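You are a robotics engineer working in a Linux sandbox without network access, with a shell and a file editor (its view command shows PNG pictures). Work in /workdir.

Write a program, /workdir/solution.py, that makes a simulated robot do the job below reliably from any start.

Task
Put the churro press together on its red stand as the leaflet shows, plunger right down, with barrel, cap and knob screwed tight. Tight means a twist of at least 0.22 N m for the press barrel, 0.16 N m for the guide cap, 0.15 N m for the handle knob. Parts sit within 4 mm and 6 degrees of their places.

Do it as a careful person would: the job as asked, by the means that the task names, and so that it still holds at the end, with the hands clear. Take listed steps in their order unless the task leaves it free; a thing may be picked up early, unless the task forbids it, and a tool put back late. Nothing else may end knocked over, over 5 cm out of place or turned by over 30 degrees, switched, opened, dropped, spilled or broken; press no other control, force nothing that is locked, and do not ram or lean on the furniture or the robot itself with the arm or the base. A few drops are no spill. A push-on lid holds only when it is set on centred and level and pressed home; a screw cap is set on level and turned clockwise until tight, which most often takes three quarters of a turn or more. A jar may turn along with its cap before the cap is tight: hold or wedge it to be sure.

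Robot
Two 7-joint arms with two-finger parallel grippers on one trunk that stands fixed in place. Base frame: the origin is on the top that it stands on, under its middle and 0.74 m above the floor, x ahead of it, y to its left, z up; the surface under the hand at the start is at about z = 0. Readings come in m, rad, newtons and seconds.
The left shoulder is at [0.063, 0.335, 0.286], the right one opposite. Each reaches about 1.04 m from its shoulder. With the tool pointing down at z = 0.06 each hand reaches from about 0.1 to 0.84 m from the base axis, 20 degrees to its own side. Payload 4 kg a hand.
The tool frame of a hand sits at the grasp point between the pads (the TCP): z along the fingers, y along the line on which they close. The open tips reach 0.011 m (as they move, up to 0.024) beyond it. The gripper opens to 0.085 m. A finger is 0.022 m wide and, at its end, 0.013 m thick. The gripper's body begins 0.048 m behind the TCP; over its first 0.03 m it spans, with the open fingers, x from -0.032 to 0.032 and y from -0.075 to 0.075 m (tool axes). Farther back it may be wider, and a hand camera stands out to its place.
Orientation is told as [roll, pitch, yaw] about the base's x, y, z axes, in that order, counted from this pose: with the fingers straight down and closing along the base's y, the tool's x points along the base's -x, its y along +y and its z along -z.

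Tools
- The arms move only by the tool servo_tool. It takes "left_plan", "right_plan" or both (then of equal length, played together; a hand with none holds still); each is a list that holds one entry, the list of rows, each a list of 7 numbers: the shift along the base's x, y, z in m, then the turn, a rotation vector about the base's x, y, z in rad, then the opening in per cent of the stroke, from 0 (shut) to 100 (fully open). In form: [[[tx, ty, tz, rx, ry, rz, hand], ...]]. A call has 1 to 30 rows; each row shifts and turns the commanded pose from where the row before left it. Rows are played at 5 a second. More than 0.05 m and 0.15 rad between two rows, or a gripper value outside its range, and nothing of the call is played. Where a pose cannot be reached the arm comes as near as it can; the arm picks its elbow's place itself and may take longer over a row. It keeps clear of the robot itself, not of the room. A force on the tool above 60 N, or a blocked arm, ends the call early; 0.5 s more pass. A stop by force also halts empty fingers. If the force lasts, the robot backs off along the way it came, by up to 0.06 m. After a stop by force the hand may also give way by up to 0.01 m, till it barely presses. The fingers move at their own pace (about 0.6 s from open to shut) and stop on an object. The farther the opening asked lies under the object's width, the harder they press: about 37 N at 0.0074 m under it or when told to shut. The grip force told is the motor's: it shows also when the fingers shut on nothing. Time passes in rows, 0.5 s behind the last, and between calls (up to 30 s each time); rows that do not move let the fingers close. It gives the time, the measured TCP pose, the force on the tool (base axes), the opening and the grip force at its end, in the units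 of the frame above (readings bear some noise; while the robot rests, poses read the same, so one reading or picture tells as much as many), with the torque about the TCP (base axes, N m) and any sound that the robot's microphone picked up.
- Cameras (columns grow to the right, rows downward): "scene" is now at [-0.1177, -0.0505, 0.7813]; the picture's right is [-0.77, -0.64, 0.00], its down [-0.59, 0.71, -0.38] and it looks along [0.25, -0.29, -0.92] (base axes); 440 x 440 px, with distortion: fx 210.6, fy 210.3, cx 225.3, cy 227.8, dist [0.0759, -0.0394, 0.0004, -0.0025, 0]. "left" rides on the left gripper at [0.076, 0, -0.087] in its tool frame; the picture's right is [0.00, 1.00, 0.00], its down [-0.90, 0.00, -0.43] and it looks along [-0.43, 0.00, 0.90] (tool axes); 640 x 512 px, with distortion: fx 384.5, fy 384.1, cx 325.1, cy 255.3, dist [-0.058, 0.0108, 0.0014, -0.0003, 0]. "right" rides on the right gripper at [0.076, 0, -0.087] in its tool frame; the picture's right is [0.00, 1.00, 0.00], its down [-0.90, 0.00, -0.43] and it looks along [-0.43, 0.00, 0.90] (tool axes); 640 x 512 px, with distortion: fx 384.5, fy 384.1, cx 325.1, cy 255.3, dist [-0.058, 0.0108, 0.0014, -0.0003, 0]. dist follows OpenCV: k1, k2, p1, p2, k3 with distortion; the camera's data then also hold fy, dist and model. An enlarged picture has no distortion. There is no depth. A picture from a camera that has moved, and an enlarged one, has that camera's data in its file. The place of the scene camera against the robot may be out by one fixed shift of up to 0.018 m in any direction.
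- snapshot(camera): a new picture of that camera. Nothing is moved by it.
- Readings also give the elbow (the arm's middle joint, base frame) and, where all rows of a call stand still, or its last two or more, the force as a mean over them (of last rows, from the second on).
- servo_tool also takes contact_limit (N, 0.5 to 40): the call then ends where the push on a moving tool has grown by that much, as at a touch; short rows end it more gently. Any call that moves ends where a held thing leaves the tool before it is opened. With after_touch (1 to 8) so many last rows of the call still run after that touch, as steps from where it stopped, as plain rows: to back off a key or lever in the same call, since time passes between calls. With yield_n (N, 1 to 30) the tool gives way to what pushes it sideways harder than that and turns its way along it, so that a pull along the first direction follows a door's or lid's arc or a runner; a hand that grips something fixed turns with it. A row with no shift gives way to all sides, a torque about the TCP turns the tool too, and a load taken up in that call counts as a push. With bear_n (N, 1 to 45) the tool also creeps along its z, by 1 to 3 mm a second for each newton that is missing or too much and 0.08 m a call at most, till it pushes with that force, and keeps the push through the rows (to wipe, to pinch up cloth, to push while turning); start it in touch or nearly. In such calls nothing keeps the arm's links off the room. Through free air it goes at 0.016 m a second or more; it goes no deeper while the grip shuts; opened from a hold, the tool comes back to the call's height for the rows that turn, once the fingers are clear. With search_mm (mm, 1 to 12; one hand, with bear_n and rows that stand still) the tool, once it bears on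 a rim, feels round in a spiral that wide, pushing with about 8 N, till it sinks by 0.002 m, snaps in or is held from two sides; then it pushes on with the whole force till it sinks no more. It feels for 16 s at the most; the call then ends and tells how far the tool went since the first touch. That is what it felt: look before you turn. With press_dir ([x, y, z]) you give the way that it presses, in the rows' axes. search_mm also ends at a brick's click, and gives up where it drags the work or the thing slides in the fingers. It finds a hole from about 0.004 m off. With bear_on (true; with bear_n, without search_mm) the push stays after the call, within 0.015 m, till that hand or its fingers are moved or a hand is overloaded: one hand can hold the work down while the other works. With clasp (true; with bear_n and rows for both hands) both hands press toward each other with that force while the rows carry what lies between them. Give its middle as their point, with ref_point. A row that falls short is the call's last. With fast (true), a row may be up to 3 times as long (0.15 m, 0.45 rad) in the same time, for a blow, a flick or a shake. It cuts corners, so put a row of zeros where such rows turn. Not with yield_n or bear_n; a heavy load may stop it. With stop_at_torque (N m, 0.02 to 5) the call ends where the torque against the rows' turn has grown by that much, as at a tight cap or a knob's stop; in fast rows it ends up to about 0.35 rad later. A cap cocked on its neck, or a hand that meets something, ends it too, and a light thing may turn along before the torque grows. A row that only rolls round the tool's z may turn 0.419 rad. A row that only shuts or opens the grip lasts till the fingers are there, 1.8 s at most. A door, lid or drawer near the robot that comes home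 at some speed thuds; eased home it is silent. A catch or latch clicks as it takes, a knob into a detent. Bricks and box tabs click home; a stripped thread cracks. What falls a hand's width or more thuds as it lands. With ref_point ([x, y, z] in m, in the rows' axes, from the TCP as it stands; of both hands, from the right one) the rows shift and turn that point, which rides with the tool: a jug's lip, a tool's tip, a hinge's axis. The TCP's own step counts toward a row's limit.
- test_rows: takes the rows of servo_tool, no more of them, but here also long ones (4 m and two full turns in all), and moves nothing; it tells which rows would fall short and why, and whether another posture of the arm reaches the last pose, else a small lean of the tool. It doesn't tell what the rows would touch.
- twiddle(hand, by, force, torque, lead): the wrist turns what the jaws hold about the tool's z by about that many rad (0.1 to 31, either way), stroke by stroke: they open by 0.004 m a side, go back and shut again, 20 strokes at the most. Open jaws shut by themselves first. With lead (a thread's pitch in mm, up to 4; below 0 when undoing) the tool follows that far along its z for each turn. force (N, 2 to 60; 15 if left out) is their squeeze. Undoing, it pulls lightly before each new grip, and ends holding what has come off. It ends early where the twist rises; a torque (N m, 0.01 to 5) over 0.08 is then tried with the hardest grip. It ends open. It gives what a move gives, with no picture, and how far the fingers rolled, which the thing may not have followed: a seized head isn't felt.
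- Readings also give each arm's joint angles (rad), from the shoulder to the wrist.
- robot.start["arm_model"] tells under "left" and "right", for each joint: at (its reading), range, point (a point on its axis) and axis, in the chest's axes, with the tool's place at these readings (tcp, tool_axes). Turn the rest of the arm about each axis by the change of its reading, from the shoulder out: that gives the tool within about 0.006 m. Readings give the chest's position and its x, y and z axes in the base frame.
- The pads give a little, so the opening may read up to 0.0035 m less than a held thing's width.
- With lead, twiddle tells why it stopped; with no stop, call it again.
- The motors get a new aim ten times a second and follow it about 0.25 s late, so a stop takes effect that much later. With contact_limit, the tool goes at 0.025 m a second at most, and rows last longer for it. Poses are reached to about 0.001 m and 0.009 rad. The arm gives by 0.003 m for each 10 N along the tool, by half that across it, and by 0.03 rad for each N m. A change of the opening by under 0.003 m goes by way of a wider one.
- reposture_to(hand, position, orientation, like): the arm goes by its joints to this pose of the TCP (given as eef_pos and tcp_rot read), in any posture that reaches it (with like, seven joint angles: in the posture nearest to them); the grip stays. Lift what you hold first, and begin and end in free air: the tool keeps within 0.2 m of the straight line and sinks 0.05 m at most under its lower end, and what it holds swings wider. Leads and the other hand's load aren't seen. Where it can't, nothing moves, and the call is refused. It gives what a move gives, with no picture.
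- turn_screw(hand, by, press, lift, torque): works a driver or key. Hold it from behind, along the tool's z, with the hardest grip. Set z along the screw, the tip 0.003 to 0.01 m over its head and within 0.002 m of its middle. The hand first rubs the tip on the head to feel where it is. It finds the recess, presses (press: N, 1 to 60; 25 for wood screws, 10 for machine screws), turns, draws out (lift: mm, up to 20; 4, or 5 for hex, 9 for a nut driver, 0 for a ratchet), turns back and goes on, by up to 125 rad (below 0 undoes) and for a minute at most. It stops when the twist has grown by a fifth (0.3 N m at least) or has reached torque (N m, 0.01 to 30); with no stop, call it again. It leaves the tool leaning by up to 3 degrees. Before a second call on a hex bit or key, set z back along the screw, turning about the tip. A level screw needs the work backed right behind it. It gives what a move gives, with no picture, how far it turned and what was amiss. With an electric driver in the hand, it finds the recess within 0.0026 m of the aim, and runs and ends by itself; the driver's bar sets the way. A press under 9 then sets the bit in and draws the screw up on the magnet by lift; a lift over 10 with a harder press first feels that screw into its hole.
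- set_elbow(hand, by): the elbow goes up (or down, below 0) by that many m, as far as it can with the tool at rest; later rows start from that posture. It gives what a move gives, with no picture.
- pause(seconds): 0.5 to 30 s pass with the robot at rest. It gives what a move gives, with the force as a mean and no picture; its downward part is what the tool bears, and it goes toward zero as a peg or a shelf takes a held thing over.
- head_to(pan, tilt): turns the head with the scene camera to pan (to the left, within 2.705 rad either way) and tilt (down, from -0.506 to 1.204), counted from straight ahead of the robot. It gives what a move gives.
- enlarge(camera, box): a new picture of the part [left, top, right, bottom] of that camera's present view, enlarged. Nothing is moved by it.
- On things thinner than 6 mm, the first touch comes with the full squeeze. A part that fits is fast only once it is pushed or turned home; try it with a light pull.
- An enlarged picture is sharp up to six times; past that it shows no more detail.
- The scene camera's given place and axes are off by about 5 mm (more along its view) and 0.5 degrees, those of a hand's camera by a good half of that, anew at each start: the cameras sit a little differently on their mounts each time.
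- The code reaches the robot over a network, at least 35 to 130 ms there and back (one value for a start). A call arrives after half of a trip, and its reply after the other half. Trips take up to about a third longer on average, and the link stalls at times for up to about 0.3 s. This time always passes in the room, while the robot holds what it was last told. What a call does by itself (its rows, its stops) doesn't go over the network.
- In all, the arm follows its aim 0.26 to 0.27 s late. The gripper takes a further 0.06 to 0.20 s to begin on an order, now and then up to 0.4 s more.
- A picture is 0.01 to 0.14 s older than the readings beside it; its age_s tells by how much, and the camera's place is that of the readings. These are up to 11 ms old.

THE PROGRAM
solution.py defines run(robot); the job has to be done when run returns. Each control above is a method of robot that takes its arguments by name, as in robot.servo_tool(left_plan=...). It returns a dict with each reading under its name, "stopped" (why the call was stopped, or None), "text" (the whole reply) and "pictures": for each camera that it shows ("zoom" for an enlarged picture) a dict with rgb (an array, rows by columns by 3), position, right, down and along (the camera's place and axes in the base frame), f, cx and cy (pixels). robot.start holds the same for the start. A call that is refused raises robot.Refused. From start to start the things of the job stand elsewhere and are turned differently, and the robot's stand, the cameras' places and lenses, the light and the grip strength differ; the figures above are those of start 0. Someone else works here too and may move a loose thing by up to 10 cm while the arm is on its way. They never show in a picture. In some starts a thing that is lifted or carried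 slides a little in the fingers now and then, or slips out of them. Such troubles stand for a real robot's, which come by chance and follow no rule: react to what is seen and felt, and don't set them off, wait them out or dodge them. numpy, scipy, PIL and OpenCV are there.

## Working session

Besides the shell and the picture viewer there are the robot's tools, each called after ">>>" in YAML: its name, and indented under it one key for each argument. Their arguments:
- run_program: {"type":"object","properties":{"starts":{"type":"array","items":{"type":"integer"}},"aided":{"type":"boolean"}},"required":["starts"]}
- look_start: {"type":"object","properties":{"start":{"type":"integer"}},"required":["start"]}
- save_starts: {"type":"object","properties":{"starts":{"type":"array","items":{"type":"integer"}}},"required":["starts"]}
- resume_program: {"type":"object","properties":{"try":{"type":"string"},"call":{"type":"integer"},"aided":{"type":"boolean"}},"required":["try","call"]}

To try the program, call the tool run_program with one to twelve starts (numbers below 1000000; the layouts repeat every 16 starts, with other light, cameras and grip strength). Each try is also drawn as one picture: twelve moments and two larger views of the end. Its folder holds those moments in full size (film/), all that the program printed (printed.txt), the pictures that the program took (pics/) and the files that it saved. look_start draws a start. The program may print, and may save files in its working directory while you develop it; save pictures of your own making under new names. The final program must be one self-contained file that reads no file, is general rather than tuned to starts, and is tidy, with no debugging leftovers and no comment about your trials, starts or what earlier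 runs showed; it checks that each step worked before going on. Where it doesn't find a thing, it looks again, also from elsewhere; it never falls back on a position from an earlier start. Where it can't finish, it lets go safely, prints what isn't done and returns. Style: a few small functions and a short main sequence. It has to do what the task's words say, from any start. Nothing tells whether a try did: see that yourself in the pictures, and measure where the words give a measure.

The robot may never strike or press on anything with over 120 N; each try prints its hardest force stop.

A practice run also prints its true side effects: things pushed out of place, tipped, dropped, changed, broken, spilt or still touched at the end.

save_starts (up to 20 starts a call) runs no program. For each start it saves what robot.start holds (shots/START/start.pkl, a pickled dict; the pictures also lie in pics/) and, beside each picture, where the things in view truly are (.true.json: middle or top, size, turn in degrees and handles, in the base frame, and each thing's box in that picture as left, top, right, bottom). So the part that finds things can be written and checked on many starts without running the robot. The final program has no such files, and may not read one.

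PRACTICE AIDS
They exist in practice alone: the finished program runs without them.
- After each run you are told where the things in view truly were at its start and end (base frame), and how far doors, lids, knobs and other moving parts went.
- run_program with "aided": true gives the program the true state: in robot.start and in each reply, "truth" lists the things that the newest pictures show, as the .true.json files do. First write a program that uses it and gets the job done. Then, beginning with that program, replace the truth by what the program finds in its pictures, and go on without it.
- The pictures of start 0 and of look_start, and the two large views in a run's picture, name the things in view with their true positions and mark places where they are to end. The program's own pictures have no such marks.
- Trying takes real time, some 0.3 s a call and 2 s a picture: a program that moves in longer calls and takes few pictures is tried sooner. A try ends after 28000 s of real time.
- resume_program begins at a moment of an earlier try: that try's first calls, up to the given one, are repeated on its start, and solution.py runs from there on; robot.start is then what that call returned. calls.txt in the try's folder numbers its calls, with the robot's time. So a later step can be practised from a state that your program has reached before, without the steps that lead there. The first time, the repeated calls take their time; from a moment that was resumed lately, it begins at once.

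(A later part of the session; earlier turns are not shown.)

```bash
cd /workdir && cat dev/src/d_bench.py dev/src/c_arm.py dev/src/z_dev.py; tail -3 solution.py
```

```text
# ---------------------------------------------------------------- the bench

HIGH = 0.40  # the hand is over everything at this height
ROOM = 0.02  # the gap that the hand keeps on its way
SURE = 0.27  # the least score at which a thing counts as seen
WIDEST = np.radians(100)  # the arm looks round this far to either side
END_FOR_END = frame(0.115 * UP, FLIP)  # the barrel looks the same either way up
LOOSE = ("nozzle", "barrel", "plunger", "cap", "handle", "knob", "rest")


def raised(pose, share=1.0):
    return shifted(pose, share * max(HIGH - pose[2, 3], 0) * UP)


def clearance(tool, width, points, held=None):
    """The least gap, up to 0.05 m, from the hand and its load to the points; one to the table counts fourfold."""
    bodies = [(hand_shape(width), tool)] + ([(SHAPES[held[0]], tool @ held[1])] if held else [])
    gaps = [0.05]
    for shape, pose in bodies:
        corners = placed(pose, np.vstack([solid.corners for solid in shape]))
        near = points[((points > corners.min(0) - 0.05) & (points < corners.max(0) + 0.05)).all(1)]
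        gaps += [4 * corners[:, 2].min(), distance(shape, pose, near).min(initial=1)]
    return min(gaps)


class Bench:
    """The two arms and what is known of the table: the loose things, the press so far and other clutter."""

    def __init__(self, robot):
        readings = dict(robot.start)
        arms = [Arm(robot, side, readings) for side in ("left", "right")]
        self.hand, self.helper = arms if readings["pictures"]["scene"]["along"][1] > 0 else arms[::-1]
        self.loose, self.press, self.clutter, self.spots = {}, {}, np.zeros((0, 3)), []
        self.held = None  # the part's name and its pose in the tool's frame
        self.last_rest = np.eye(4)  # the pose in which the part in work was last picked up or put down
        self.way_back = []  # the poses by which the other hand leaves the press

    @property
    def stand(self):
        return self.press["stand"]

    def on_axis(self, height):
        return self.stand[:3, 3] + height * UP

    def look(self):
        return self.hand.look([(SHAPES[name], pose) for name, pose in self.press.items()])

    def things(self):
        bases = [("arm base", frame(arm.shoulder * (1, 1, 0))) for arm in (self.hand, self.helper)]
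        return [*self.loose.items(), *self.press.items(), *bases]

    def points(self, without=None):
        return np.vstack([placed(pose, SKINS[name]) for name, pose in self.things() if name != without])

    def route(self, goal):
        """The lowest way up, across and down that the arm can follow and that keeps clear of everything."""
        hand, points = self.hand, np.vstack([self.points(), self.clutter])

        def room(poses):
            if not hand.can_follow(poses):
                return -1
            return min(clearance(pose, max(hand.width, hand.opening), points, self.held) for pose in poses)

        ups, downs = ([shifted(p, z * UP) for z in np.arange(0, max(HIGH - p[2, 3], 0.01), 0.03)] for p in (hand.pose, goal))
        rooms = [[room([pose]) for pose in column] for column in (ups, downs)]
        enough, best, way = min(ROOM, *map(max, rooms)) - 0.003, -0.005, None
        for i, j in sorted(itertools.product(range(len(ups)), range(len(downs))), key=sum):
            if best < enough and best + 0.002 < min(rooms[0][i], rooms[1][j]):
                gap = room(hand.path(ups[i], downs[j], np.linspace(0, 1, 19)))
                if gap > best:
                    best, way = gap, [ups[i]] * (i > 0) + [downs[j]] * (j > 0) + [goal]
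        return way

    def follow(self, way):
        for pose in way:
            self.hand.move(pose, (0.025, 0.1) if self.held else (0.045, 0.14))

    def hoist(self, goal):
        """Goes straight up, across by the joints, and straight down to the goal."""
        self.follow([raised(self.hand.pose)])
        self.hand.swing(raised(goal))
        self.follow([goal])

    def travel(self, goal):
        way = self.route(goal)
        if way:
            self.follow(way)
        else:
            self.hoist(goal)

    def overlook(self, bearing, out):
        """Brings the open hand high over the table, with the elbow on top."""
        goal, self.hand.opening = self.hand.lookout(np.clip(bearing, -WIDEST, WIDEST), out, HIGH), STROKE
        if self.press:
            self.travel(goal)
        self.hand.swing(goal)


# ---------------------------------------------------------------- looking


def sweep(bench, out):
    """Pictures of the table all round the working arm."""
    hand, views = bench.hand, []
    bearings = np.radians([110, 74, 38, 2, -34, -70]) * np.sign(hand.shoulder[1])
    bench.overlook(bearings[0], out)
    for bearing in bearings:
        hand.move(hand.lookout(bearing, out, HIGH))
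        views.append(bench.look())
    return views


def close_views(bench, place):
    """Pictures of a place from three sides, from as near as the hand safely gets."""
    hand, points, views = bench.hand, np.vstack([bench.points(), bench.clutter]), []
    for turn in (1.2, 0, -1.2):
        direction = hand.bearing(place) + turn
        for height, back in itertools.product(np.arange(0.2, HIGH + 0.01, 0.05), (0.06, 0.12)):
            pose = frame(place * (1, 1, 0) + back * level(direction) + height * UP, pointing(direction))
            usable = height > place[2] + 0.1 and abs(hand.bearing(pose[:3, 3])) < WIDEST and hand.can_follow([pose])
            if usable and clearance(pose, STROKE, points) > 2 * ROOM:
                bench.travel(pose)
                views.append(bench.look())
                break
    return views


def measure_stand(bench, views):
    """Finds the stand, then measures it and the camera's mount together in close pictures."""
    hand, mount_slack = bench.hand, [3 * MM] * 3 + [0.006] * 3
    plate, sure = find("stand", views, hand.shoulder + 0.1 * X, 0.5, standing("stand"))
    if sure < SURE / 2:
        return False
    tries = []
    for quarter in range(4):
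        pose = turned(plate, spin(UP, quarter * np.pi / 2), placed(plate, SHAPES["stand"][0].middle))
        hand.camera.mount = np.eye(4)
        pose, support = fit("stand", pose, views, reaches=(12, 5, 4, 3, 2), mount_slack=mount_slack)
        tries.append((best_views(support), pose, hand.camera.mount))
    _, pose, hand.camera.mount = max(tries, key=lambda item: item[0])
    bearing = hand.bearing(pose[:3, 3])
    hand.move(frame(pose[:3, 3] + HIGH * UP, pointing(bearing + 1.4)))
    for turn in (1.4, 0, -1.4):
        hand.move(frame(pose[:3, 3] + 0.23 * UP, pointing(bearing + turn)))
        views.append(hand.look())
    hand.move(frame(pose[:3, 3] + HIGH * UP, pointing(bearing)))
    pose, support = fit("stand", pose, views, reaches=(16, 5, 4, 3, 2, 2, 1.5), mount_slack=mount_slack)
    if support[-3:].min() > 0.4:
        bench.press["stand"] = pose
    return bool(bench.press)


def survey(bench):
    """Parks the other arm, then finds the stand, the loose things and the clutter round them."""
    for out, swap in ((0.36, False), (0.46, False), (0.36, True)):
        if swap:
            bench.hand, bench.helper = bench.helper, bench.hand
        bench.helper.swing(bench.helper.lookout(0, 0.36, HIGH))
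        views = sweep(bench, out)
        if measure_stand(bench, views):
            break
    else:
        raise Failed("the stand was not found")
    for name in LOOSE:
        pose, sure = find(name, views[:-3], bench.stand[:3, 3], 0.4, standing(name))
        if sure > SURE:
            bench.loose[name] = pose
    known = [(SHAPES[name], pose) for name, pose in bench.things()]
    bench.clutter, bench.spots = (mapped(views, known, bench.stand[:3, 3]) for mapped in (clutter, level_spots))


def update(bench, views):
    """Follows the standing things in new pictures; returns the names of those that were seen."""
    seen = set()
    for name, pose in bench.loose.items():
        if max(view.shows(placed(pose, SKINS[name])).mean() for view in views) < 0.5:
            continue
        found, sure = judged(name, pose, views)
        if sure < SURE:
            found, sure = find(name, views, pose[:3, 3], 0.14, standing(name))
        if sure > SURE:
            bench.loose[name] = found
            seen.add(name)
    return seen


def search(bench, part):
    """Looks all round for a part that may lie anyhow or be lodged on the press, and measures it from close by."""
    name, attitudes = part.name, standing(part.name) + fallen(part.name)
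    lodged = [shifted(pose, z * UP) for pose in standing(name) for z in np.arange(part.rest, part.entry + 0.004, 0.007)]

    def guesses(views, centre, radius):
        on_table = candidates(name, attitudes, views, coloured_tiles(name, views, centre, radius), 8)
        return on_table + candidates(name, lodged, views, [bench.on_axis(0)], 3)

    bench.loose.pop(name, None)
    for out in (0.36, 0.46):
        views = sweep(bench, out)
        update(bench, views)
        rough, sure = best_of(name, guesses(views, bench.on_axis(0), 0.5), views)
        if sure > SURE / 2:
            middle = placed(rough, SKINS[name]).mean(0)
            views = close_views(bench, middle) or views
            poses = [rough, *guesses(views, middle, 0.04)]
            (flat, flat_sure), (free, free_sure) = (best_of(name, poses, views, slack) for slack in (ON_TABLE, ANYHOW))
            if max(flat_sure, free_sure) > 1.2 * SURE:
                pose = free if free_sure > flat_sure + 0.04 else flat
                ends = [pose, pose @ END_FOR_END] if name == "barrel" else [pose]
                bench.loose[name] = min(ends, key=lambda end: np.linalg.norm(end[:3, 3] - bench.last_rest[:3, 3] * (1, 1, 0)))
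                return
    raise Failed(f"the {name} is nowhere to be seen")


def seen_again(bench, name):
    """Looks for a thing from over its last place."""
    hand, place = bench.hand, bench.loose[name][:3, 3]
    bench.overlook(hand.bearing(place), np.clip(np.linalg.norm((place - hand.shoulder)[:2]) + 0.08, 0.28, 0.46))
    return name in update(bench, [bench.look()])

# ---------------------------------------------------------------- arms

STROKE = 0.085
BEHIND = 0.3  # the wrist and the elbow, however it swings, stay within this far behind the shoulder
FLIP = np.diag([-1.0, 1.0, -1.0])


def pointing(direction, lean=0.0):
    """Tool axes with the fingers down, the camera toward `direction` and the wrist leaning that way."""
    return spin(UP, direction) @ spin(Y, lean) @ np.diag([1.0, -1.0, -1.0])


class Arm:
    """One arm: its readings, its kinematics and its moves. Both arms share one dict of readings."""

    def __init__(self, robot, side, readings):
        self.robot, self.side, self.readings = robot, side, readings
        self.camera, self.opening = Camera(), STROKE
        model, chain, joints = readings["arm_model"][side], np.eye(4), []
        chest = frame(readings["chest position"], np.array(readings["chest axes"]).T)
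        for angle, point, axis in zip(model["at"], np.array(model["point"]), unit(np.array(model["axis"]))):
            joints.append((placed(chest @ chain, point), (chest @ chain)[:3, :3] @ axis))
            chain = chain @ turned(np.eye(4), spin(axis, -angle), point)
        self.upright = chest @ chain @ frame(model["tcp"], np.array(model["tool_axes"]).T)
        self.shoulder = np.append(joints[0][0][:2], joints[1][0][2])
        self.links = np.diff([joints[i][0][2] for i in (1, 3, 5)] + [self.upright[2, 3]])
        self.signs = np.sign([axis.sum() for _, axis in joints])
        self.limits = np.array(model["range"]).T

    @property
    def pose(self):
        axes = Rotation.from_euler("xyz", self.readings[f"{self.side}_tcp_rot"]).as_matrix() @ FLIP
        return frame(self.readings[f"{self.side}_eef_pos"], axes)

    @property
    def width(self):
        return self.readings[f"{self.side}_width"]

    def bearing(self, point):
        return heading(point - self.shoulder)

    def lookout(self, bearing, out, height):
        return frame(self.shoulder * (1, 1, 0) + out * level(bearing) + height * UP, pointing(bearing))

    def posture(self, pose, margin=0.04):
        """The joint angles for this pose with the elbow on top, or None where it is out of reach."""
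        upper, fore, hand = self.links
        wrist = pose[:3, 3] - hand * pose[:3, 2] - self.shoulder
        span = np.linalg.norm(wrist)
        if not upper - fore < span < upper + fore:
            return None
        elbow = np.arccos((span**2 - upper**2 - fore**2) / (2 * upper * fore))
        spread = np.arccos((upper**2 + span**2 - fore**2) / (2 * upper * span))
        if min(wrist[0], upper * np.cos(np.arccos(wrist[0] / span) + 0.85 * spread)) < -BEHIND:
            return None
        lift = np.arccos(wrist[2] / span) - spread
        rest = (spin(UP, heading(wrist)) @ spin(Y, lift + elbow)).T @ pose[:3, :3] @ self.upright[:3, :3].T
        roll, bend, twist = heading(rest[:, 2]), np.arccos(np.clip(rest[2, 2], -1, 1)), np.arctan2(rest[2, 1], -rest[2, 0])
        if abs(roll) > 2.1:
            roll, bend, twist = roll + np.pi, -bend, twist + np.pi
        angles = wrap(np.array([heading(wrist), lift, 0, elbow, roll, bend, twist]) * self.signs)
        return angles if ((angles > self.limits[0] + margin) & (angles < self.limits[1] - margin)).all() else None

    def can_follow(self, poses):
        """Whether the arm reaches these poses one after the other, without turning a joint over."""
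        postures = [self.posture(pose) for pose in poses]
        return all(angles is not None for angles in postures) and (np.abs(np.diff(postures, axis=0)) < 1).all()

    def path(self, start, goal, shares):
        """Poses on the way from start to goal, swinging round the arm's own base."""
        ends = []
        for pose in (start, goal):
            out, bearing = pose[:3, 3] - self.shoulder, self.bearing(pose[:3, 3])
            ends.append((np.array([bearing, np.hypot(*out[:2]), out[2]]), spin(UP, -bearing) @ pose[:3, :3]))
        (a, axes), (b, last_axes) = ends
        turn, poses = turn_between(axes, last_axes), []
        for share in shares:
            bearing, out, rise = a + (b - a) * share
            place = self.shoulder + out * level(bearing) + rise * UP
            poses.append(frame(place, spin(UP, bearing) @ spin(turn, share) @ axes))
        return poses

    def call(self, tool, **arguments):
        reply = getattr(self.robot, tool)(**arguments)
        self.readings.update(reply)
        return reply

    def play(self, steps, **options):
        """Plays steps of shift and turn; returns why they were stopped, or None."""
        rows = [[*map(float, step), float(100 * self.opening / STROKE)] for step in steps]
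        for first in range(0, len(rows), 30):
            stopped = self.call("servo_tool", **{f"{self.side}_plan": [rows[first : first + 30]]}, **options)["stopped"]
            if stopped:
                return stopped
        return None

    def steps_to(self, goal, shares):
        poses = self.path(self.pose, goal, shares)
        return np.array([np.r_[b[:3, 3] - a[:3, 3], turn_between(a, b)] for a, b in zip(poses, poses[1:])])

    def move(self, goal, pace=(0.045, 0.14), **options):
        """A smooth move through free air; `pace` is the longest shift and turn of a row."""
        for _ in range(3):
            steps = np.linalg.norm(self.steps_to(goal, np.linspace(0, 1, 21)).reshape(-1, 2, 3), axis=-1)
            count = int(np.ceil((steps.max(0) / pace).max() * 20 * np.pi / 2 + 1e-6))
            steps = self.steps_to(goal, (1 - np.cos(np.linspace(0, np.pi, count + 1))) / 2)
            stopped = self.play(steps, **options)
            if stopped:
                raise Failed(f"a move was stopped: {stopped}")
            if np.linalg.norm(goal[:3, 3] - self.pose[:3, 3]) < 0.004 and np.linalg.norm(turn_between(self.pose, goal)) < 0.03:
                return
        raise Failed(f"the {self.side} hand does not reach {goal[:3, 3].round(3)}")

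    def centre(self, goal, point=np.zeros(3)):
        """Small shifts till a point that rides with the tool is where the goal puts it."""
        for _ in range(4):
            error = placed(goal, point) - placed(self.pose, point)
            if np.linalg.norm(error * (1, 1, 0.3)) < 0.35 * MM:
                return
            self.play([np.r_[0.65 * error, 0, 0, 0]])

    def feel(self, shift, force, step=1.5 * MM):
        """A slow straight move that ends at a touch; returns whether it touched."""
        count = int(np.ceil(np.linalg.norm(shift) / step + 1e-6))
        return bool(self.play([np.r_[shift / count, 0, 0, 0]] * count, contact_limit=force))

    def grip(self, opening):
        self.opening = min(opening, STROKE)
        self.play(np.zeros((3, 6)))

    def load(self):
        """The upward force on the tool at rest."""
        return self.call("pause", seconds=1.0)[f"{self.side}_ft_force"][2]

    def swing(self, goal):
        """Goes to a pose high in free air by the joints, which also sets the elbow back on top."""
        angles = self.posture(goal)
        if angles is None:
            raise Failed(f"the {self.side} hand does not reach {goal[:3, 3].round(3)}")
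        turn = Rotation.from_matrix(goal[:3, :3] @ FLIP).as_euler("xyz")
        try:
            self.call("reposture_to", hand=self.side, position=goal[:3, 3].tolist(), orientation=turn.tolist(), like=angles.tolist())
        except self.robot.Refused:
            self.move(goal)

    def look(self, fixed=()):
        self.play(np.zeros((1, 6)))
        picture = self.call("snapshot", camera=self.side)["pictures"][self.side]
        return View(picture, self.pose, self.width, self.camera, fixed)


# ---- development only
import pickle as _pk, time as _tm, traceback as _tb
_LOG, _NOTES = [], []
_NAMES={'star nozzle':'nozzle','press barrel':'barrel','plunger':'plunger','guide cap':'cap','cross handle':'handle','handle knob':'knob','nozzle rest':'rest'}
class _Rec:
    def __init__(s, robot): s.r=robot; s.start=robot.start; s.Refused=robot.Refused; s.last=robot.start
    def __getattr__(s, name):
        def f(**k):
            if name=='servo_tool' and _DROP and _B[0].held and _DROP.get(_B[0].held[0],-1)>=0 and 'right_plan' in k and 'bear_n' not in k:
                rows=k['right_plan'][0]; n=_B[0].held[0]
                for i,row in enumerate(rows):
                    _DROP[n]-=np.linalg.norm(row[:3])
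                    if _DROP[n]<0:
                        w=min(100,(_B[0].hand.width+0.006)/0.085*100)
                        k['right_plan']=[rows[:max(i-1,0)]+[x[:6]+[w] for x in rows[max(i-1,0):i+2]]+[[0]*6+[w]]*2]; k.pop('contact_limit',0)
                        s.r.servo_tool(**k); r=dict(s.r.servo_tool(right_plan=[[[0,0,0,0,0,0,0]]*4])); r['stopped']='forced drop'
                        _LOG.append((name,k,r)); s.last=r; _note('DROP',n,r['right_eef_pos'],r['right_width']); return r
            try: r=getattr(s.r,name)(**k)
            except s.r.Refused as e: _note('REFUSED',name,str(e)[:200]); raise
            _LOG.append((name,k,dict(r))); s.last=r
            extra=[l[:170] for l in r['text'].split('\n') if not l.startswith(('left_','right_','chest','head','time_s','right joints','left joints','truth','stops so','fingers rolled','strokes','stopped:')) and name!='snapshot']
            if extra or name=='pause' or name=='twiddle' or 'contact_limit' in k or 'bear_n' in k:
                h='left' if 'left_plan' in k else 'right'
                _note('   .',name,{a:b for a,b in k.items() if a in('contact_limit','bear_n','search_mm')},r.get('fingers rolled',''),np.round(np.array(r[h+'_eef_pos'])*1e3,1),'F',r[h+'_ft_force'],'w',r[h+'_width'],r['stopped'] if name=='twiddle' else '',[e.replace('the force on the tool changed by as much as was asked','TOUCH').split('; the commanded')[0] for e in extra])
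            return r
        return f
def _note(*a):
    _NOTES.append(f"{len(_LOG):4d} {_R[0].last.get('time_s',0):6.1f} "+' '.join(str(x) for x in a))
def _truth(name):
    for n,k,r in _LOG[::-1]:
        if n=='snapshot':
            for t in r.get('truth',[]):
                if _NAMES.get(t['name'])==name: return {a:b for a,b in t.items() if a in('centre','foot_top_z','yaw','tilt','tipped','lean','leans')}
            return None
def _p(pose): return f"{np.round(pose[:3,3]*1e3,1)} ax {np.round(np.degrees(pose[:2,2]),1)} yaw {np.degrees(heading(pose[:3,0])):.0f}"
def _wrap(name, after):
    f=globals()[name]
    def g(*a,**k):
        r=f(*a,**k); after(r,*a,**k); return r
    globals()[name]=g
_R=[None]; _B=[None]; _FITS=[]
def _fitlog(r,name,pose,views,*a,**k): _FITS.append(r[1].round(2)[-3:].tolist())
_wrap('fit',_fitlog)
_wrap('survey',lambda r,b:(_note('stand',_p(b.stand),'mount',np.round(b.hand.camera.mount[:3,3]*1e3,1),'found',list(b.loose),'cpu',round(_tm.process_time())),_LOG.append(('mount',{},{'mount':b.hand.camera.mount,'stand':b.stand}))))
_wrap('search',lambda r,b,p:_note('search',p.name,_p(b.loose[p.name]),'tilt',round(np.degrees(tilt(b.loose[p.name]))),'mid',np.round(placed(b.loose[p.name],(SKINS[p.name].min(0)+SKINS[p.name].max(0))/2)*1e3),_truth(p.name)))
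_wrap('best_of',lambda r,name,*a:_note('find',name,round(r[1],2),(_p(r[0]),round(np.degrees(tilt(r[0])))) if r[0] is not None else None))
_wrap('choose_grasp',lambda r,b,p:_note('no direct grasp',p.name) if r is None else _note('== grasp',p.name,_p(b.loose[p.name]),'slant',round(np.degrees(np.arccos(min(1,-r[2,2])))),'lean',round(np.degrees(np.arcsin(np.clip(-r[:3,0]@b.loose[p.name][:3,2],-1,1)))),'turn',round(np.degrees(wrap(heading(r[:3,0])-b.hand.bearing(b.loose[p.name][:3,3])))),'room',round(1e3*clearance(r,p.width+PLAY,b.points(p.name))),round(1e3*clearance(r,p.width+PLAY,b.clutter))))
_wrap('plan_turn',lambda r,b,p:_note('== turn',p.name,'from tilt',round(np.degrees(tilt(b.loose[p.name]))),'slant',round(180-np.degrees(tilt(r[0]))),'to',_p(r[1]),'tilt',round(np.degrees(tilt(r[1]))),'end slant',round(180-np.degrees(tilt(r[1]@inverse(b.loose[p.name])@r[0]))),'cpu',round(_tm.process_time())))
_wrap('grab',lambda r,b,p,g:_note('grabbed',p.name,b.hand.width))
_mh=measure_hold
def measure_hold(b,p):
    before=b.held[1]; _mh(b,p); d=b.held[1]
    _LOG.append(('hold',{},{'name':p.name,'before':before,'after':d,'press':dict(b.press)}))
    g=(p.grip+0.008)*UP
    _note('hold',p.name,'moved',np.round((placed(d,g)-placed(before,g))*1e3,1),np.round(np.degrees(turn_between(before,d)),1),'sup',_FITS[-2:],'w',b.hand.width,_p(b.hand.pose@d),_truth(p.name))
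_wrap('lower',lambda r,b,p:_note('lower',p.name,r,_p(b.hand.pose@b.held[1]),'off',np.round(((b.hand.pose@b.held[1])[:2,3]-b.stand[:2,3])*1e3,1)))
_wrap('seen_in_place',lambda r,b,p,*a:(_note('placed',p.name,r,_FITS[-1],_p(b.press[p.name]) if r else '',_truth(p.name)),_LOG.append(('placed',{},{'name':p.name,'press':dict(b.press)}))))
_sc=screw
def screw(b,p):
    n=len(_LOG)
    try: return _sc(b,p)
    finally: _note('screwed',p.name,round(sum(r.get('fingers rolled',0) for _,_,r in _LOG[n:]),1))
_wrap('caught',lambda r,b,f:_note('caught',r,f))
_jd=judged
def judged(name,pose,views,*a):
    r=_jd(name,pose,views,*a)
    if len(views)==1 and views[0].tool[2,3]<0.39: _note('close',name,round(r[1],2),_FITS[-1],'moved',np.round((r[0]-pose)[:2,3]*1e3,1),_p(r[0]),_truth(name))
    return r
_DROP={}; DROPS=(); WRONG_END=False
_se=search
def search(b,p):
    global WRONG_END
    _se(b,p)
    if WRONG_END and p is BARREL and abs(tilt(b.loose['barrel'])-1.57)<0.3: WRONG_END=False; b.loose['barrel']=b.loose['barrel']@END_FOR_END; _note('flipped on purpose')
_sv=survey
def survey(b):
    _B[0]=b; _sv(b); rng=np.random.default_rng(int(abs(b.hand.camera.mount[:3,3]).sum()*1e7))
    for p in (NOZZLE,BARREL,PLUNGER,CAP,HANDLE,KNOB):
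        if p.name in DROPS and p.name in b.loose: _DROP[p.name]=rng.uniform(0.04,0.85*(np.linalg.norm((b.loose[p.name]-b.stand)[:2,3])+p.entry))
_tg=tighten
def tighten(b,p):
    return True if DROPS and p is KNOB else _tg(b,p)
_run=run
def run(robot):
    global print
    _R[0]=_Rec(robot); import builtins
    def print(*a): _note('PRINT',*a); builtins.print(*[str(x)[:70] for x in a]) if 'forced' not in a[0] else 0
    np.set_printoptions(suppress=True)
    try: _run(_R[0])
    except Exception: print(_tb.format_exc()[-150:]); _note(_tb.format_exc())
    _note('min elbow x',min(r['right_elbow'][0] for _,_,r in _LOG if 'right_elbow' in r))
    _note('end cpu',round(_tm.process_time()))
    open('notes.txt','w').write('\n'.join(_NOTES)+'\n'); _pk.dump(_LOG,open('log.pkl','wb'))
    _note('end cpu',round(_tm.process_time()))
    open('notes.txt','w').write('\n'.join(_NOTES)+'\n'); _pk.dump(_LOG,open('log.pkl','wb'))
DROPS=('nozzle','barrel','plunger','cap','handle','knob')
```

```bash
cd /workdir && cat dev/src/a_geom.py dev/src/b_vision.py
```

```text
"""Assembles the churro press on its stand: nozzle, barrel, plunger, cap, handle, knob.

The nearer arm finds the parts by fitting their outlines to hand-camera pictures, and sets each
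one on the stand's axis by touch. The other hand blocks the handle while the knob is tightened.
"""
import contextlib
import functools
import itertools
from dataclasses import dataclass, replace

import cv2
import numpy as np
from scipy import ndimage
from scipy.linalg import block_diag
from scipy.spatial.transform import Rotation

MM = 0.001
X, Y, UP = np.eye(3)


class Failed(Exception):
    """A step did not work; the message says what was seen or felt."""


# ---------------------------------------------------------------- frames


def spin(axis, angle):
    return cv2.Rodrigues(np.asarray(axis, float) * angle)[0]


def turn_between(start, goal):
    return Rotation.from_matrix(goal[:3, :3] @ start[:3, :3].T).as_rotvec()


def frame(place=(0, 0, 0), axes=np.eye(3)):
    pose = np.eye(4)
    pose[:3, :3], pose[:3, 3] = axes, place
    return pose


def inverse(pose):
    return frame(-pose[:3, :3].T @ pose[:3, 3], pose[:3, :3].T)


def placed(pose, points):
    return points @ pose[:3, :3].T + pose[:3, 3]


def shifted(pose, shift):
    return frame(pose[:3, 3] + shift, pose[:3, :3])


def turned(pose, axes, about):
    return frame(about + axes @ (pose[:3, 3] - about), axes @ pose[:3, :3])


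def unit(v):
    return v / (np.linalg.norm(v, axis=-1, keepdims=True) + 1e-12)


def level(angle):
    return np.array([np.cos(angle), np.sin(angle), 0.0])


def heading(v):
    return np.arctan2(v[1], v[0])


def wrap(angle, period=2 * np.pi):
    return (angle + period / 2) % period - period / 2


def tilt(pose):
    return np.arccos(np.clip(pose[2, 2], -1, 1))


# ---------------------------------------------------------------- shapes (sizes in mm)


def strokes(starts, ends, step):
    """Points and directions along straight lines."""
    points, along = [np.zeros((0, 3))], [np.zeros((0, 3))]
    for a, b in zip(starts, ends):
        count = int(np.linalg.norm(b - a) / step + 0.6)
        points.append(a + np.outer((np.arange(count) + 0.5) / max(count, 1), b - a))
        along.append(np.tile(unit(b - a), (count, 1)))
    return np.vstack(points), np.vstack(along)


class Turned:
    """A solid of revolution: its profile as (z, r) from foot to top, and the rims that show as edges."""

    def __init__(self, profile, rims=(), sides=True):
        self.z, self.r = np.array(profile).T * MM
        self.rims, self.sides = np.array(rims).reshape(-1, 2) * MM, sides
        self.corners = np.array([r * level(a) + z * UP for z, r in zip(self.z, self.r) for a in np.arange(8) * np.pi / 4])

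    def holds(self, points, skin):
        z, r = points[..., 2], np.hypot(points[..., 0], points[..., 1])
        return (z > self.z[0] + skin) & (z < self.z[-1] - skin) & (r < np.interp(z, self.z, self.r) - skin)

    def distance(self, points):
        z, r = points[..., 2, None], np.hypot(points[..., 0], points[..., 1])[..., None]
        over = np.maximum(self.z[:-1] - z, z - self.z[1:])
        out = r - np.maximum(self.r[:-1], self.r[1:])
        gap = np.hypot(np.maximum(over, 0), np.maximum(out, 0)) + np.minimum(np.maximum(over, out), 0)
        return gap.min(-1)

    def edges(self, eye, step):
        starts, ends = [], []
        for z0, z1, r0, r1 in zip(self.z, self.z[1:], self.r, self.r[1:]):
            if self.sides and z1 - z0 > 2 * MM:
                cosine = (r0 + (r1 - r0) / (z1 - z0) * (eye[2] - z0)) / (np.hypot(eye[0], eye[1]) + 1e-9)
                for side in (-1, 1) if abs(cosine) < 1 else ():
                    out = level(heading(eye) + side * np.arccos(cosine))
                    starts.append(r0 * out + z0 * UP)
                    ends.append(r1 * out + z1 * UP)
        found = [strokes(starts, ends, step)]
        for z, r in self.rims:
            a = np.linspace(0, 2 * np.pi, max(int(2 * np.pi * r / step), 8), endpoint=False)
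            found.append((np.c_[r * np.cos(a), r * np.sin(a), z + 0 * a], np.c_[-np.sin(a), np.cos(a), 0 * a]))
        return [np.vstack(part) for part in zip(*found)]

    def skin(self, step):
        rings = [(z, np.interp(z, self.z, self.r)) for z in np.arange(self.z[0], self.z[-1], 2 * step)]
        return Turned([(0, 0), (1, 0)], np.array(rings + list(zip(self.z, self.r))) / MM, False).edges(UP, step)[0]


class Block:
    """A box between two corners, with rounded edges and with lines drawn on it."""

    def __init__(self, low, high, rounding=0.0, lines=(), sides=True):
        low, high = np.array(low) * MM, np.array(high) * MM
        self.middle, self.half, self.rounding = (low + high) / 2, (high - low) / 2, rounding * MM
        self.lines, self.sides = np.array(lines).reshape(-1, 2, 3) * MM, sides
        self.corners = self.middle + self.half * np.array(list(itertools.product((-1, 1), repeat=3)))

    def holds(self, points, skin):
        return self.distance(points) < -skin

    def distance(self, points):
        x, y, z = (np.abs(points[..., i] - self.middle[i]) - self.half[i] + self.rounding for i in range(3))
        outside = np.sqrt(np.maximum(x, 0) ** 2 + np.maximum(y, 0) ** 2 + np.maximum(z, 0) ** 2)
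        return outside + np.minimum(np.maximum(np.maximum(x, y), z), 0) - self.rounding

    def edges(self, eye, step):
        core, eye = self.half - self.rounding, eye - self.middle
        starts, ends = list(self.lines[:, 0]), list(self.lines[:, 1])
        for i, a, b in itertools.product(range(3), (-1, 1), (-1, 1)) if self.sides else ():
            j, k = (i + 1) % 3, (i + 2) % 3
            if (a * eye[j] > core[j]) != (b * eye[k] > core[k]):
                centre, out, half = np.zeros((3, 3))
                centre[j], centre[k], half[i] = a * core[j], b * core[k], core[i]
                out[j], out[k] = a * abs(eye[k] - centre[k]), b * abs(eye[j] - centre[j])
                centre += self.middle + self.rounding * unit(out)
                starts.append(centre - half)
                ends.append(centre + half)
        return strokes(starts, ends, step)

    def skin(self, step):
        ticks = [np.linspace(-h, h, int(np.ceil(2 * h / step)) + 1) for h in self.half]
        grid = np.stack(np.meshgrid(*ticks), -1).reshape(-1, 3)
        return self.middle + grid[(np.abs(grid) > self.half - 1e-6).any(1)]


def polygon(count, radius, centre):
    corners = [centre + radius * level((2 * i + 1) * np.pi / count) for i in range(count)]
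    return list(zip(corners, corners[1:] + corners[:1]))


BOLTS = sum((polygon(12, 6.2, (x, y, 12.1)) for x in (-71, 41) for y in (-56, 56)), [])
SHAPES = {
    "stand": [
        Block((-84.5, -69.5, 0), (54.5, 69.5, 8), 1, BOLTS),
        Turned([(72, 37), (87, 37), (87, 34.2), (96, 34.2)], [(96, 34.15)], sides=False),
        Block((-80, -19, 72), (-30, 19, 87), sides=False),
        Block((-80, -19, 7), (-56, 19, 87), sides=False),
    ],
    "nozzle": [
        Turned(
            [(0, 11.3), (30, 17.4), (30, 26.4), (33, 26.4), (33, 22.8), (47.6, 22.8), (49, 21.2)],
            [(0, 11.3), (30.2, 26.4), (33.2, 26.5), (47.6, 22.8), (49.4, 19.3)],
        )
    ],
    "barrel": [Turned([(0, 27), (114.2, 27)], [(0, 27), (115, 27.2), (114.2, 24)])],
    "plunger": [
        Turned(
            [(1, 23), (3, 23.4), (11, 23.4), (11, 6), (138, 6), (138, 5.5), (156, 5.5), (156, 3), (165, 3)],
            [(1, 23), (11, 23.4)],
        )
    ],
    "cap": [Turned([(0, 31.4), (12, 31.4), (12, 19), (28.4, 19)], [(0, 31.4), (12, 31.5), (28.4, 19), (29.2, 6.4)])],
    "handle": [Block((-65, -11, 0), (65, 11, 19), 5, polygon(4, 6.7, (0, 0, 18.9)) + polygon(4, 6.7, (0, 0, 0)))],
    "knob": [
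        Turned(
            [(0, 8.8), (11, 8.8), (14, 14.7), (25, 14.8), (29, 10.7)],
            [(0, 8.8), (14, 14.7), (25, 14.8), (29, 10.7)],
        )
    ],
    "rest": [Block((-34, -34, 0), (34, 34, 34), 0.5, polygon(4, 48, (0, 0, 34))), Turned([(0, 18), (34, 18)], [(34, 18)], False)],
    "arm base": [Turned([(0, 52), (700, 52)])],
}
SKINS = {name: np.vstack([solid.skin(5 * MM) for solid in shape]) for name, shape in SHAPES.items()}
RAY_STEPS = np.geomspace(1.0, 170, 16) * MM


def edges_seen(shape, pose, eye, step, others):
    """Points and directions of the edges that neither the shape itself nor the others hide from the eye."""
    edges = [solid.edges(placed(inverse(pose), eye), step) for solid in shape]
    points, along = (np.vstack(part) for part in zip(*edges))
    points, along = placed(pose, points), along @ pose[:3, :3].T
    rays, seen = points[:, None] + unit(eye - points)[:, None] * RAY_STEPS[:, None], np.ones(len(points), bool)
    for solids, place in [(shape, pose), *others]:
        local = placed(inverse(place), rays)
        seen &= ~np.any([solid.holds(local, 0.2 * MM).any(1) for solid in solids], axis=0)
    return points[seen], along[seen]


def distance(shape, pose, points):
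    local = placed(inverse(pose), points)
    return np.min([solid.distance(local) for solid in shape], axis=0)


def reach_of_tips(width):
    """How far the fingertips stand beyond the grasp point at this opening."""
    return 0.011 + 0.93 * (np.sqrt(0.0571**2 - (width / 2 - 0.0049) ** 2) - 0.043)


@functools.lru_cache
def hand_shape(width):
    """The gripper in its tool frame; the two finger ends come first."""
    w, tip = width / MM / 2, reach_of_tips(width) / MM
    sided = [
        ((-11, w, tip - 38), (11, w + 13, tip)),
        ((-15, w + 2, tip - 55), (15, w + 30, tip - 36)),
        ((-19, w * 0.6 + 1, tip - 72), (19, w + 16, tip - 46)),
        ((-14, 58, -92), (14, 75, -31)),
    ]
    blocks = [
        Block((low[0], min(s * low[1], s * high[1]), low[2]), (high[0], max(s * low[1], s * high[1]), high[2]))
        for low, high in sided
        for s in (1, -1)
    ]
    return blocks + [
        Block((-19, -36, -100), (19, 36, -47)),
        Block((-55, -16, -118), (96, 16, -82)),
        Block((30, -47, -165), (78, 47, -140)),
        Turned([(-330, 39), (-100, 39)]),
    ]


# ---------------------------------------------------------------- pictures

# Colours against the table's wood, with their spreads: log(red/green), log(green/blue), log(brightness).
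TINTS = {
    "wood": ((0, 0, -0.15), (0.04, 0.06, 0.5)),
    "floor": ((0.03, -0.2, -0.85), (0.07, 0.08, 0.4)),
    "stand": ((0.52, -0.27, -0.48), (0.3, 0.15, 0.5)),
    "nozzle": ((0.12, 0.46, -0.62), (0.15, 0.3, 0.6)),
    "barrel": ((-0.03, -0.13, -0.24), (0.12, 0.15, 0.5)),
    "plunger": ((-0.07, -0.19, -0.12), (0.12, 0.15, 0.5)),
    "cap": ((0.5, -0.15, -0.46), (0.3, 0.15, 0.5)),
    "handle": ((0.09, 0.12, -0.14), (0.06, 0.08, 0.4)),
    "knob": ((-0.03, -0.14, -0.85), (0.15, 0.2, 0.4)),
    "rest": ((0.11, 0.12, -0.2), (0.06, 0.08, 0.5)),
}
WOOD = unit(np.array([0.71, 0.57, 0.39]))
CONTRAST = 2.4 * np.eye(3) - 1.6 * np.outer(WOOD, WOOD)  # stresses changes of colour over shadows on the wood


def likeness(tint, name):
    middle, spread = np.float32(TINTS[name])
    return np.exp(-0.5 * (((tint - middle) / spread) ** 2).sum(-1))


def sample(image, pixels, mode=cv2.INTER_LINEAR):
    return cv2.remap(image, np.ascontiguousarray(pixels, np.float32), None, mode)


class Camera:
    """What is learnt about a hand camera: the correction of its given pose, and how it shows the wood."""

    def __init__(self):
        self.mount, self.wood = np.eye(4), None


class View:
    """One undistorted hand-camera picture; `fixed` lists the (shape, pose) pairs that may hide things."""

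    def __init__(self, picture, tool, width, camera, fixed=()):
        self.lens = np.array([[picture["f"], 0, picture["cx"]], [0, picture.get("fy", picture["f"]), picture["cy"]], UP])
        bend = np.array(picture.get("dist", [0.0] * 5))
        self.rgb = cv2.undistort(np.ascontiguousarray(picture["rgb"]), self.lens, bend)
        axes = np.array([picture["right"], picture["down"], picture["along"]]).T
        self.given = frame(picture["position"], Rotation.from_matrix(axes).as_matrix())
        self.tool, self.camera, self.fixed = tool, camera, fixed
        self.clear = self.beside_fingers(width)
        self.tint = self.tint_against_wood()
        self.slopes, self.field = self.slopes_at(0.7), self.edge_field(1.0, 6.0)

    @property
    def pose(self):
        return self.given @ self.camera.mount

    @property
    def eye(self):
        return self.pose[:3, 3]

    def project(self, points):
        local = placed(inverse(self.pose), points)
        return (local / np.maximum(local[..., 2:], 0.01)) @ self.lens[:2].T

    def shows(self, points):
        return sample(self.clear, self.project(points)[None], cv2.INTER_NEAREST)[0] > 0

    def beside_fingers(self, width):
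        clear = np.zeros(self.rgb.shape[:2], np.uint8)
        clear[2:-2, 2:-2] = 1
        for block in hand_shape(width)[:9]:
            corners = self.project(placed(self.tool, block.corners)).round().astype(np.int32)
            cv2.fillConvexPoly(clear, cv2.convexHull(corners), 0)
        return cv2.erode(clear, np.ones((9, 9), np.uint8))

    def tint_against_wood(self):
        logs = np.log(cv2.blur(self.rgb, (3, 3)).astype(np.float32) + 8)
        tint = np.dstack([logs[..., 0] - logs[..., 1], logs[..., 1] - logs[..., 2], logs.mean(-1)])
        if self.camera.wood is None:
            woody = (np.abs(tint - (0.25, 0.45, 5.0)) < (0.17, 0.22, 0.7)).all(-1)
            self.camera.wood = np.median(tint[woody], axis=0) if woody.mean() > 0.05 else None
        return tint - (np.float32([0.23, 0.39, 4.9]) if self.camera.wood is None else self.camera.wood)

    def slopes_at(self, blur):
        smooth = cv2.GaussianBlur(cv2.transform(self.rgb.astype(np.float32), CONTRAST), (0, 0), blur)
        return cv2.Scharr(smooth, -1, 1, 0, scale=1 / 32), cv2.Scharr(smooth, -1, 0, 1, scale=1 / 32)

    def edge_field(self, blur, faint):
        """Each pixel's edge direction as a doubled angle, of length 0 (plain) to 1 (sharp edge)."""
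        gx, gy = self.slopes_at(blur)
        xx, xy, yy = (np.einsum("ijk,ijk->ij", a, b) for a, b in ((gx, gx), (gx, gy), (gy, gy)))
        field = np.dstack([xx - yy, 2 * xy]) * (self.clear / (xx + yy + faint**2))[..., None]
        return cv2.GaussianBlur(field.astype(np.float32), (0, 0), 0.8)

    def outline(self, name, pose, step):
        """The thing's edges that face the camera: their points, pixels and normals in the picture."""
        points, along = edges_seen(SHAPES[name], pose, self.eye, step, self.fixed)
        pixels = self.project(points)
        return points, pixels, unit(self.project(points + along * MM) - pixels)[:, ::-1] * (1, -1)

    def colour_match(self, name, pose):
        points = placed(pose, SKINS[name])
        points = points[self.shows(points)]
        if len(points) < 10:
            return 0.0
        return likeness(np.median(sample(self.tint, self.project(points)[None])[0], axis=0), name)


# ---------------------------------------------------------------- fitting outlines to pictures

ON_TABLE = np.diag([0.01, 0.01, 0, 0, 0, 0.2])
ANYHOW = np.diag([0.01, 0.01, 0.01, 0.15, 0.15, 0.2])


def doubled(normals):
    nx, ny = normals.T
    return np.c_[nx * nx - ny * ny, 2 * nx * ny].astype(np.float32).ravel()


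def nearest_edges(view, pixels, normals, reach):
    """The offset and the strength of the edge found along each normal."""
    offsets = np.arange(-reach - 1, reach + 1.01, 0.5)
    gx, gy = (sample(slope, pixels[:, None] + offsets[:, None] * normals[:, None]) for slope in view.slopes)
    nx, ny = normals.T[..., None, None]
    power = np.linalg.norm(gx * nx + gy * ny, axis=-1)
    askew = np.linalg.norm(gy * nx - gx * ny, axis=-1)[:, 1:-1]
    before, here, after = power[:, :-2], power[:, 1:-1], power[:, 2:]
    peaks = here * ((here >= before) & (here > after) & (askew < 0.5 * here + 0.5))
    merit = peaks / (peaks + 25) * np.exp(-0.5 * (offsets[1:-1] / (0.7 * reach)) ** 2)
    best = np.arange(len(pixels)), merit.argmax(1)
    between = 0.25 * (before - after)[best] / np.minimum((before + after - 2 * here)[best], -1e-6)
    return offsets[1:-1][best[1]] + np.clip(between, -0.5, 0.5), peaks[best]


def slid_edges(view, pixels, normals, reach):
    """The offsets along the normals for the shift and scale that suit the whole outline best."""
    ticks, field = np.linspace(-reach, reach, 25), view.edge_field(reach / 12, 120 / reach)
    shifts = np.stack(np.meshgrid(ticks, ticks), -1).reshape(-1, 1, 2)
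    moves = np.vstack([shifts + growth * (pixels - pixels.mean(0)) for growth in (-0.04, -0.02, 0, 0.02, 0.04)])
    few = slice(None, None, 1 + len(pixels) // 120)
    scores = sample(field, pixels[few] + moves[:, few]).reshape(len(moves), -1) @ doubled(normals[few])
    best = moves[(scores * np.exp(-0.2 * (moves[:, few] ** 2).sum(2).mean(1) / reach**2)).argmax()]
    return (normals * best).sum(1)


def edge_equations(view, name, pose, reach):
    """Equations for a small move of the thing (6) and of the camera on its mount (6), and the edges' support."""
    step = max(MM, np.linalg.norm(view.eye - pose[:3, 3]) * 0.008)
    points, pixels, normals = view.outline(name, pose, step)
    clear = view.shows(points) if len(points) else np.zeros(0, bool)
    if clear.sum() < 10:
        return np.zeros((0, 12)), np.zeros(0), np.zeros(0), 0.0
    points, pixels, normals = points[clear], pixels[clear], normals[clear]
    if reach > 8:
        offsets = slid_edges(view, pixels, normals, reach)
        firm = weights = np.full(len(points), 0.5)
    else:
        offsets, power = nearest_edges(view, pixels, normals, reach)
        firm = power**2 / (power**2 + 5.0**2)
        weights = firm / (1 + (offsets / (0.35 * reach)) ** 2) ** 2
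    local = placed(inverse(view.pose), points)
    pull = np.c_[normals, -(normals * local[:, :2]).sum(1) / local[:, 2]] * view.lens[0, 0] / local[:, 2:]
    push = pull @ view.pose[:3, :3].T
    rows = np.c_[push, np.cross(points - pose[:3, 3], push), -pull, -np.cross(local, pull)]
    return rows, offsets, weights, firm @ np.exp(-0.5 * offsets**2) / (len(points) + 0.2 * len(clear))


def nudged(pose, move):
    return frame(pose[:3, 3] + move[:3], spin(move[3:], 1.0) @ pose[:3, :3])


def fit(name, pose, views, slack=ON_TABLE, reaches=(5, 4, 3, 2, 2, 1.5), mount_slack=(0,) * 6):
    """Moves the thing's outline onto the edges in the pictures; the columns of `slack` are its likely moves.

    With `mount_slack` the camera's mount is corrected as well. Returns the pose and each picture's support.
    """
    basis, camera = block_diag(slack, np.diag(mount_slack)), views[0].camera
    total = np.zeros(basis.shape[1])
    for reach in reaches:
        parts = [edge_equations(view, name, pose, reach) for view in views]
        rows, offsets, weights = (np.concatenate([part[i] for part in parts]) for i in range(3))
        rows = rows @ basis
        move = np.linalg.solve(rows.T * weights @ rows + np.eye(len(total)), rows.T * weights @ offsets - total)
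        total += move
        pose = nudged(pose, basis[:6] @ move)
        camera.mount = camera.mount @ nudged(np.eye(4), basis[6:] @ move)
    return pose, np.array([part[3] for part in parts])


# ---------------------------------------------------------------- finding things on the table

RESTING_TILTS = {
    "nozzle": (63, 104, 180),
    "barrel": (90,),
    "plunger": (97,),
    "cap": (90, 127, 180),
    "handle": (),
    "knob": (67, 90, 180),
}
TILE, CELL = 0.096, 0.004
TICKS = np.arange(-TILE / 2, TILE / 2 - 1e-6, CELL, dtype=np.float32)


def best_views(scores):
    """One score from several pictures: a thing has to show in two or three of them."""
    weights = np.array([1.0, 1.0, 0.5])[: len(scores)]
    return np.tensordot(weights / weights.sum(), -np.sort(-np.asarray(scores), axis=0)[: len(weights)], 1)


def tile_scores(name, pose, view):
    """How well the outline lies on edges, for each small shift of the pose along the table."""
    if (np.abs(view.project(pose[:3, 3]) - view.lens[:2, 2]) > (380, 320)).any():
        return np.zeros((len(TICKS), len(TICKS)))
    points, pixels, normals = view.outline(name, pose, 0.007)
    if len(points) < 10:
        return np.zeros((len(TICKS), len(TICKS)))
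    dx, dy = (np.float32(view.project(points + d) - view.project(points - d)) / 0.06 for d in (X * 0.03, Y * 0.03))
    grid = (np.float32(pixels) + TICKS[:, None, None] * dx)[:, None] + TICKS[:, None, None] * dy
    found = sample(view.field, grid.reshape(-1, len(points), 2)).reshape(len(TICKS), len(TICKS), -1)
    return found @ doubled(normals) / len(points)


def coloured_tiles(name, views, centre, radius):
    """The middles of those squares of table round the centre where the thing's colour shows."""
    count = np.ceil(radius / TILE - 0.5)
    steps = np.arange(-count, count + 1) * TILE
    tiles = np.array([(centre[0] + x, centre[1] + y, 0) for x in steps for y in steps])
    cells = np.array([(x, y, 0.015) for x in TICKS[::2] for y in TICKS[::2]])
    maps = [cv2.blur(likeness(view.tint, name) * view.clear, (7, 7)) for view in views]
    shown = best_views([sample(m, view.project(tiles[:, None] + cells)) for m, view in zip(maps, views)])
    return tiles[shown.max(1) > 0.35]


def candidates(name, attitudes, views, tiles, count=5):
    """The likeliest poses in the tiles, for the given attitudes (poses over the origin)."""
    found, chosen = [], []
    for tile, attitude in itertools.product(tiles, attitudes):
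        scores = best_views([tile_scores(name, shifted(attitude, tile), view) for view in views])
        i, j = np.unravel_index(scores.argmax(), scores.shape)
        found.append((scores[i, j], shifted(attitude, tile + (TICKS[i], TICKS[j], 0))))
    for _, pose in sorted(found, key=lambda item: -item[0]):
        apart = [(np.abs(pose - other)[:3] @ (0.03, 0.03, 0.03, 1)).max() for other in chosen]
        if len(chosen) < count and min(apart, default=1) > 0.015:
            chosen.append(pose)
    return chosen


def judged(name, pose, views, slack=ON_TABLE):
    """The fitted pose and how sure it is, from edges and colour; a pose sunk into the table counts for nothing."""
    fits = [fit(name, pose, views, slack, (*first, 5, 4, 3, 2, 2, 1.5)) for first in ((), (12, 8, 8, 6))]
    pose, support = max(fits, key=lambda item: best_views(item[1]))
    colour = np.sqrt([view.colour_match(name, pose) for view in views])
    return pose, float(best_views(support * colour)) * (placed(pose, SKINS[name])[:, 2].min() > -0.003)


def standing(name):
    """The attitudes in which a thing stands on its foot."""
    turns = {"stand": range(0, 90, 15), "handle": range(0, 180, 10), "rest": range(0, 90, 15)}.get(name, [0])
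    return [frame(axes=spin(UP, np.radians(turn))) for turn in turns]


def laid(name, axes):
    """The pose in which a part turned this way touches the table, with its middle over the origin."""
    skin = SKINS[name] @ axes.T
    return frame(-np.append(skin.mean(0)[:2], skin[:, 2].min()), axes)


def fallen(name):
    """The other attitudes in which a part comes to rest."""
    return [
        laid(name, spin(UP, np.radians(turn)) @ spin(X, np.radians(tipped)))
        for tipped in RESTING_TILTS[name]
        for turn in range(0, 1 if tipped == 180 else 180 if name == "barrel" else 360, 12)
    ]


def best_of(name, poses, views, slack=ON_TABLE):
    return max((judged(name, pose, views, slack) for pose in poses), key=lambda item: item[1], default=(None, 0.0))


def find(name, views, centre, radius, attitudes, slack=ON_TABLE):
    return best_of(name, candidates(name, attitudes, views, coloured_tiles(name, views, centre, radius)), views, slack)


def clutter(views, known, centre):
    """Points on whatever else stands on the table: the space through which no picture shows wood or floor."""
    ticks = np.arange(-0.4, 0.4, 0.01), np.arange(-0.55, 0.55, 0.01), np.arange(0.005, 0.28, 0.015)
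    grid = np.stack(np.meshgrid(*ticks, indexing="ij"), -1) + centre * (1, 1, 0)
    seen, empty = np.zeros(grid.shape[:3]), np.zeros(grid.shape[:3], bool)
    for view in views:
        bare = np.maximum(likeness(view.tint, "wood"), likeness(view.tint, "floor")) > 0.4
        bare = cv2.erode(np.uint8(bare) * view.clear, np.ones((5, 5), np.uint8))
        pixels = view.project(grid.reshape(len(grid), -1, 3))
        seen += sample(view.clear, pixels, cv2.INTER_NEAREST).reshape(seen.shape)
        empty |= sample(bare, pixels, cv2.INTER_NEAREST).reshape(seen.shape) > 0
    solid = ~empty & (seen > 0)
    solid[..., 0] &= (seen[..., 0] > 1) & (np.min([distance(*thing, grid[:, :, 0]) for thing in known], 0) > 0.025)
    solid[..., 0] = ndimage.binary_opening(solid[..., 0], np.ones((3, 3)))
    solid = np.logical_and.accumulate(solid, axis=2)
    return grid[solid & ~ndimage.binary_erosion(solid, border_value=1)]


def level_spots(views, known, centre):
    """Points round the centre that have table on all sides: wood shows there, or a known thing stands on it."""
    ticks = np.arange(-0.45, 0.45, 0.01)
    grid = np.array([[(centre[0] + x, centre[1] + y, 0) for y in ticks] for x in ticks])
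    table = [sample(cv2.blur(likeness(view.tint, "wood") * view.clear, (5, 5)), view.project(grid)) > 0.4 for view in views]
    table += [distance(*thing, grid) < 0.02 for thing in known]
    inside = ndimage.distance_transform_edt(np.pad(np.any(table, axis=0), 1))[1:-1, 1:-1] > 5
    return grid[::3, ::3][inside[::3, ::3]]
```

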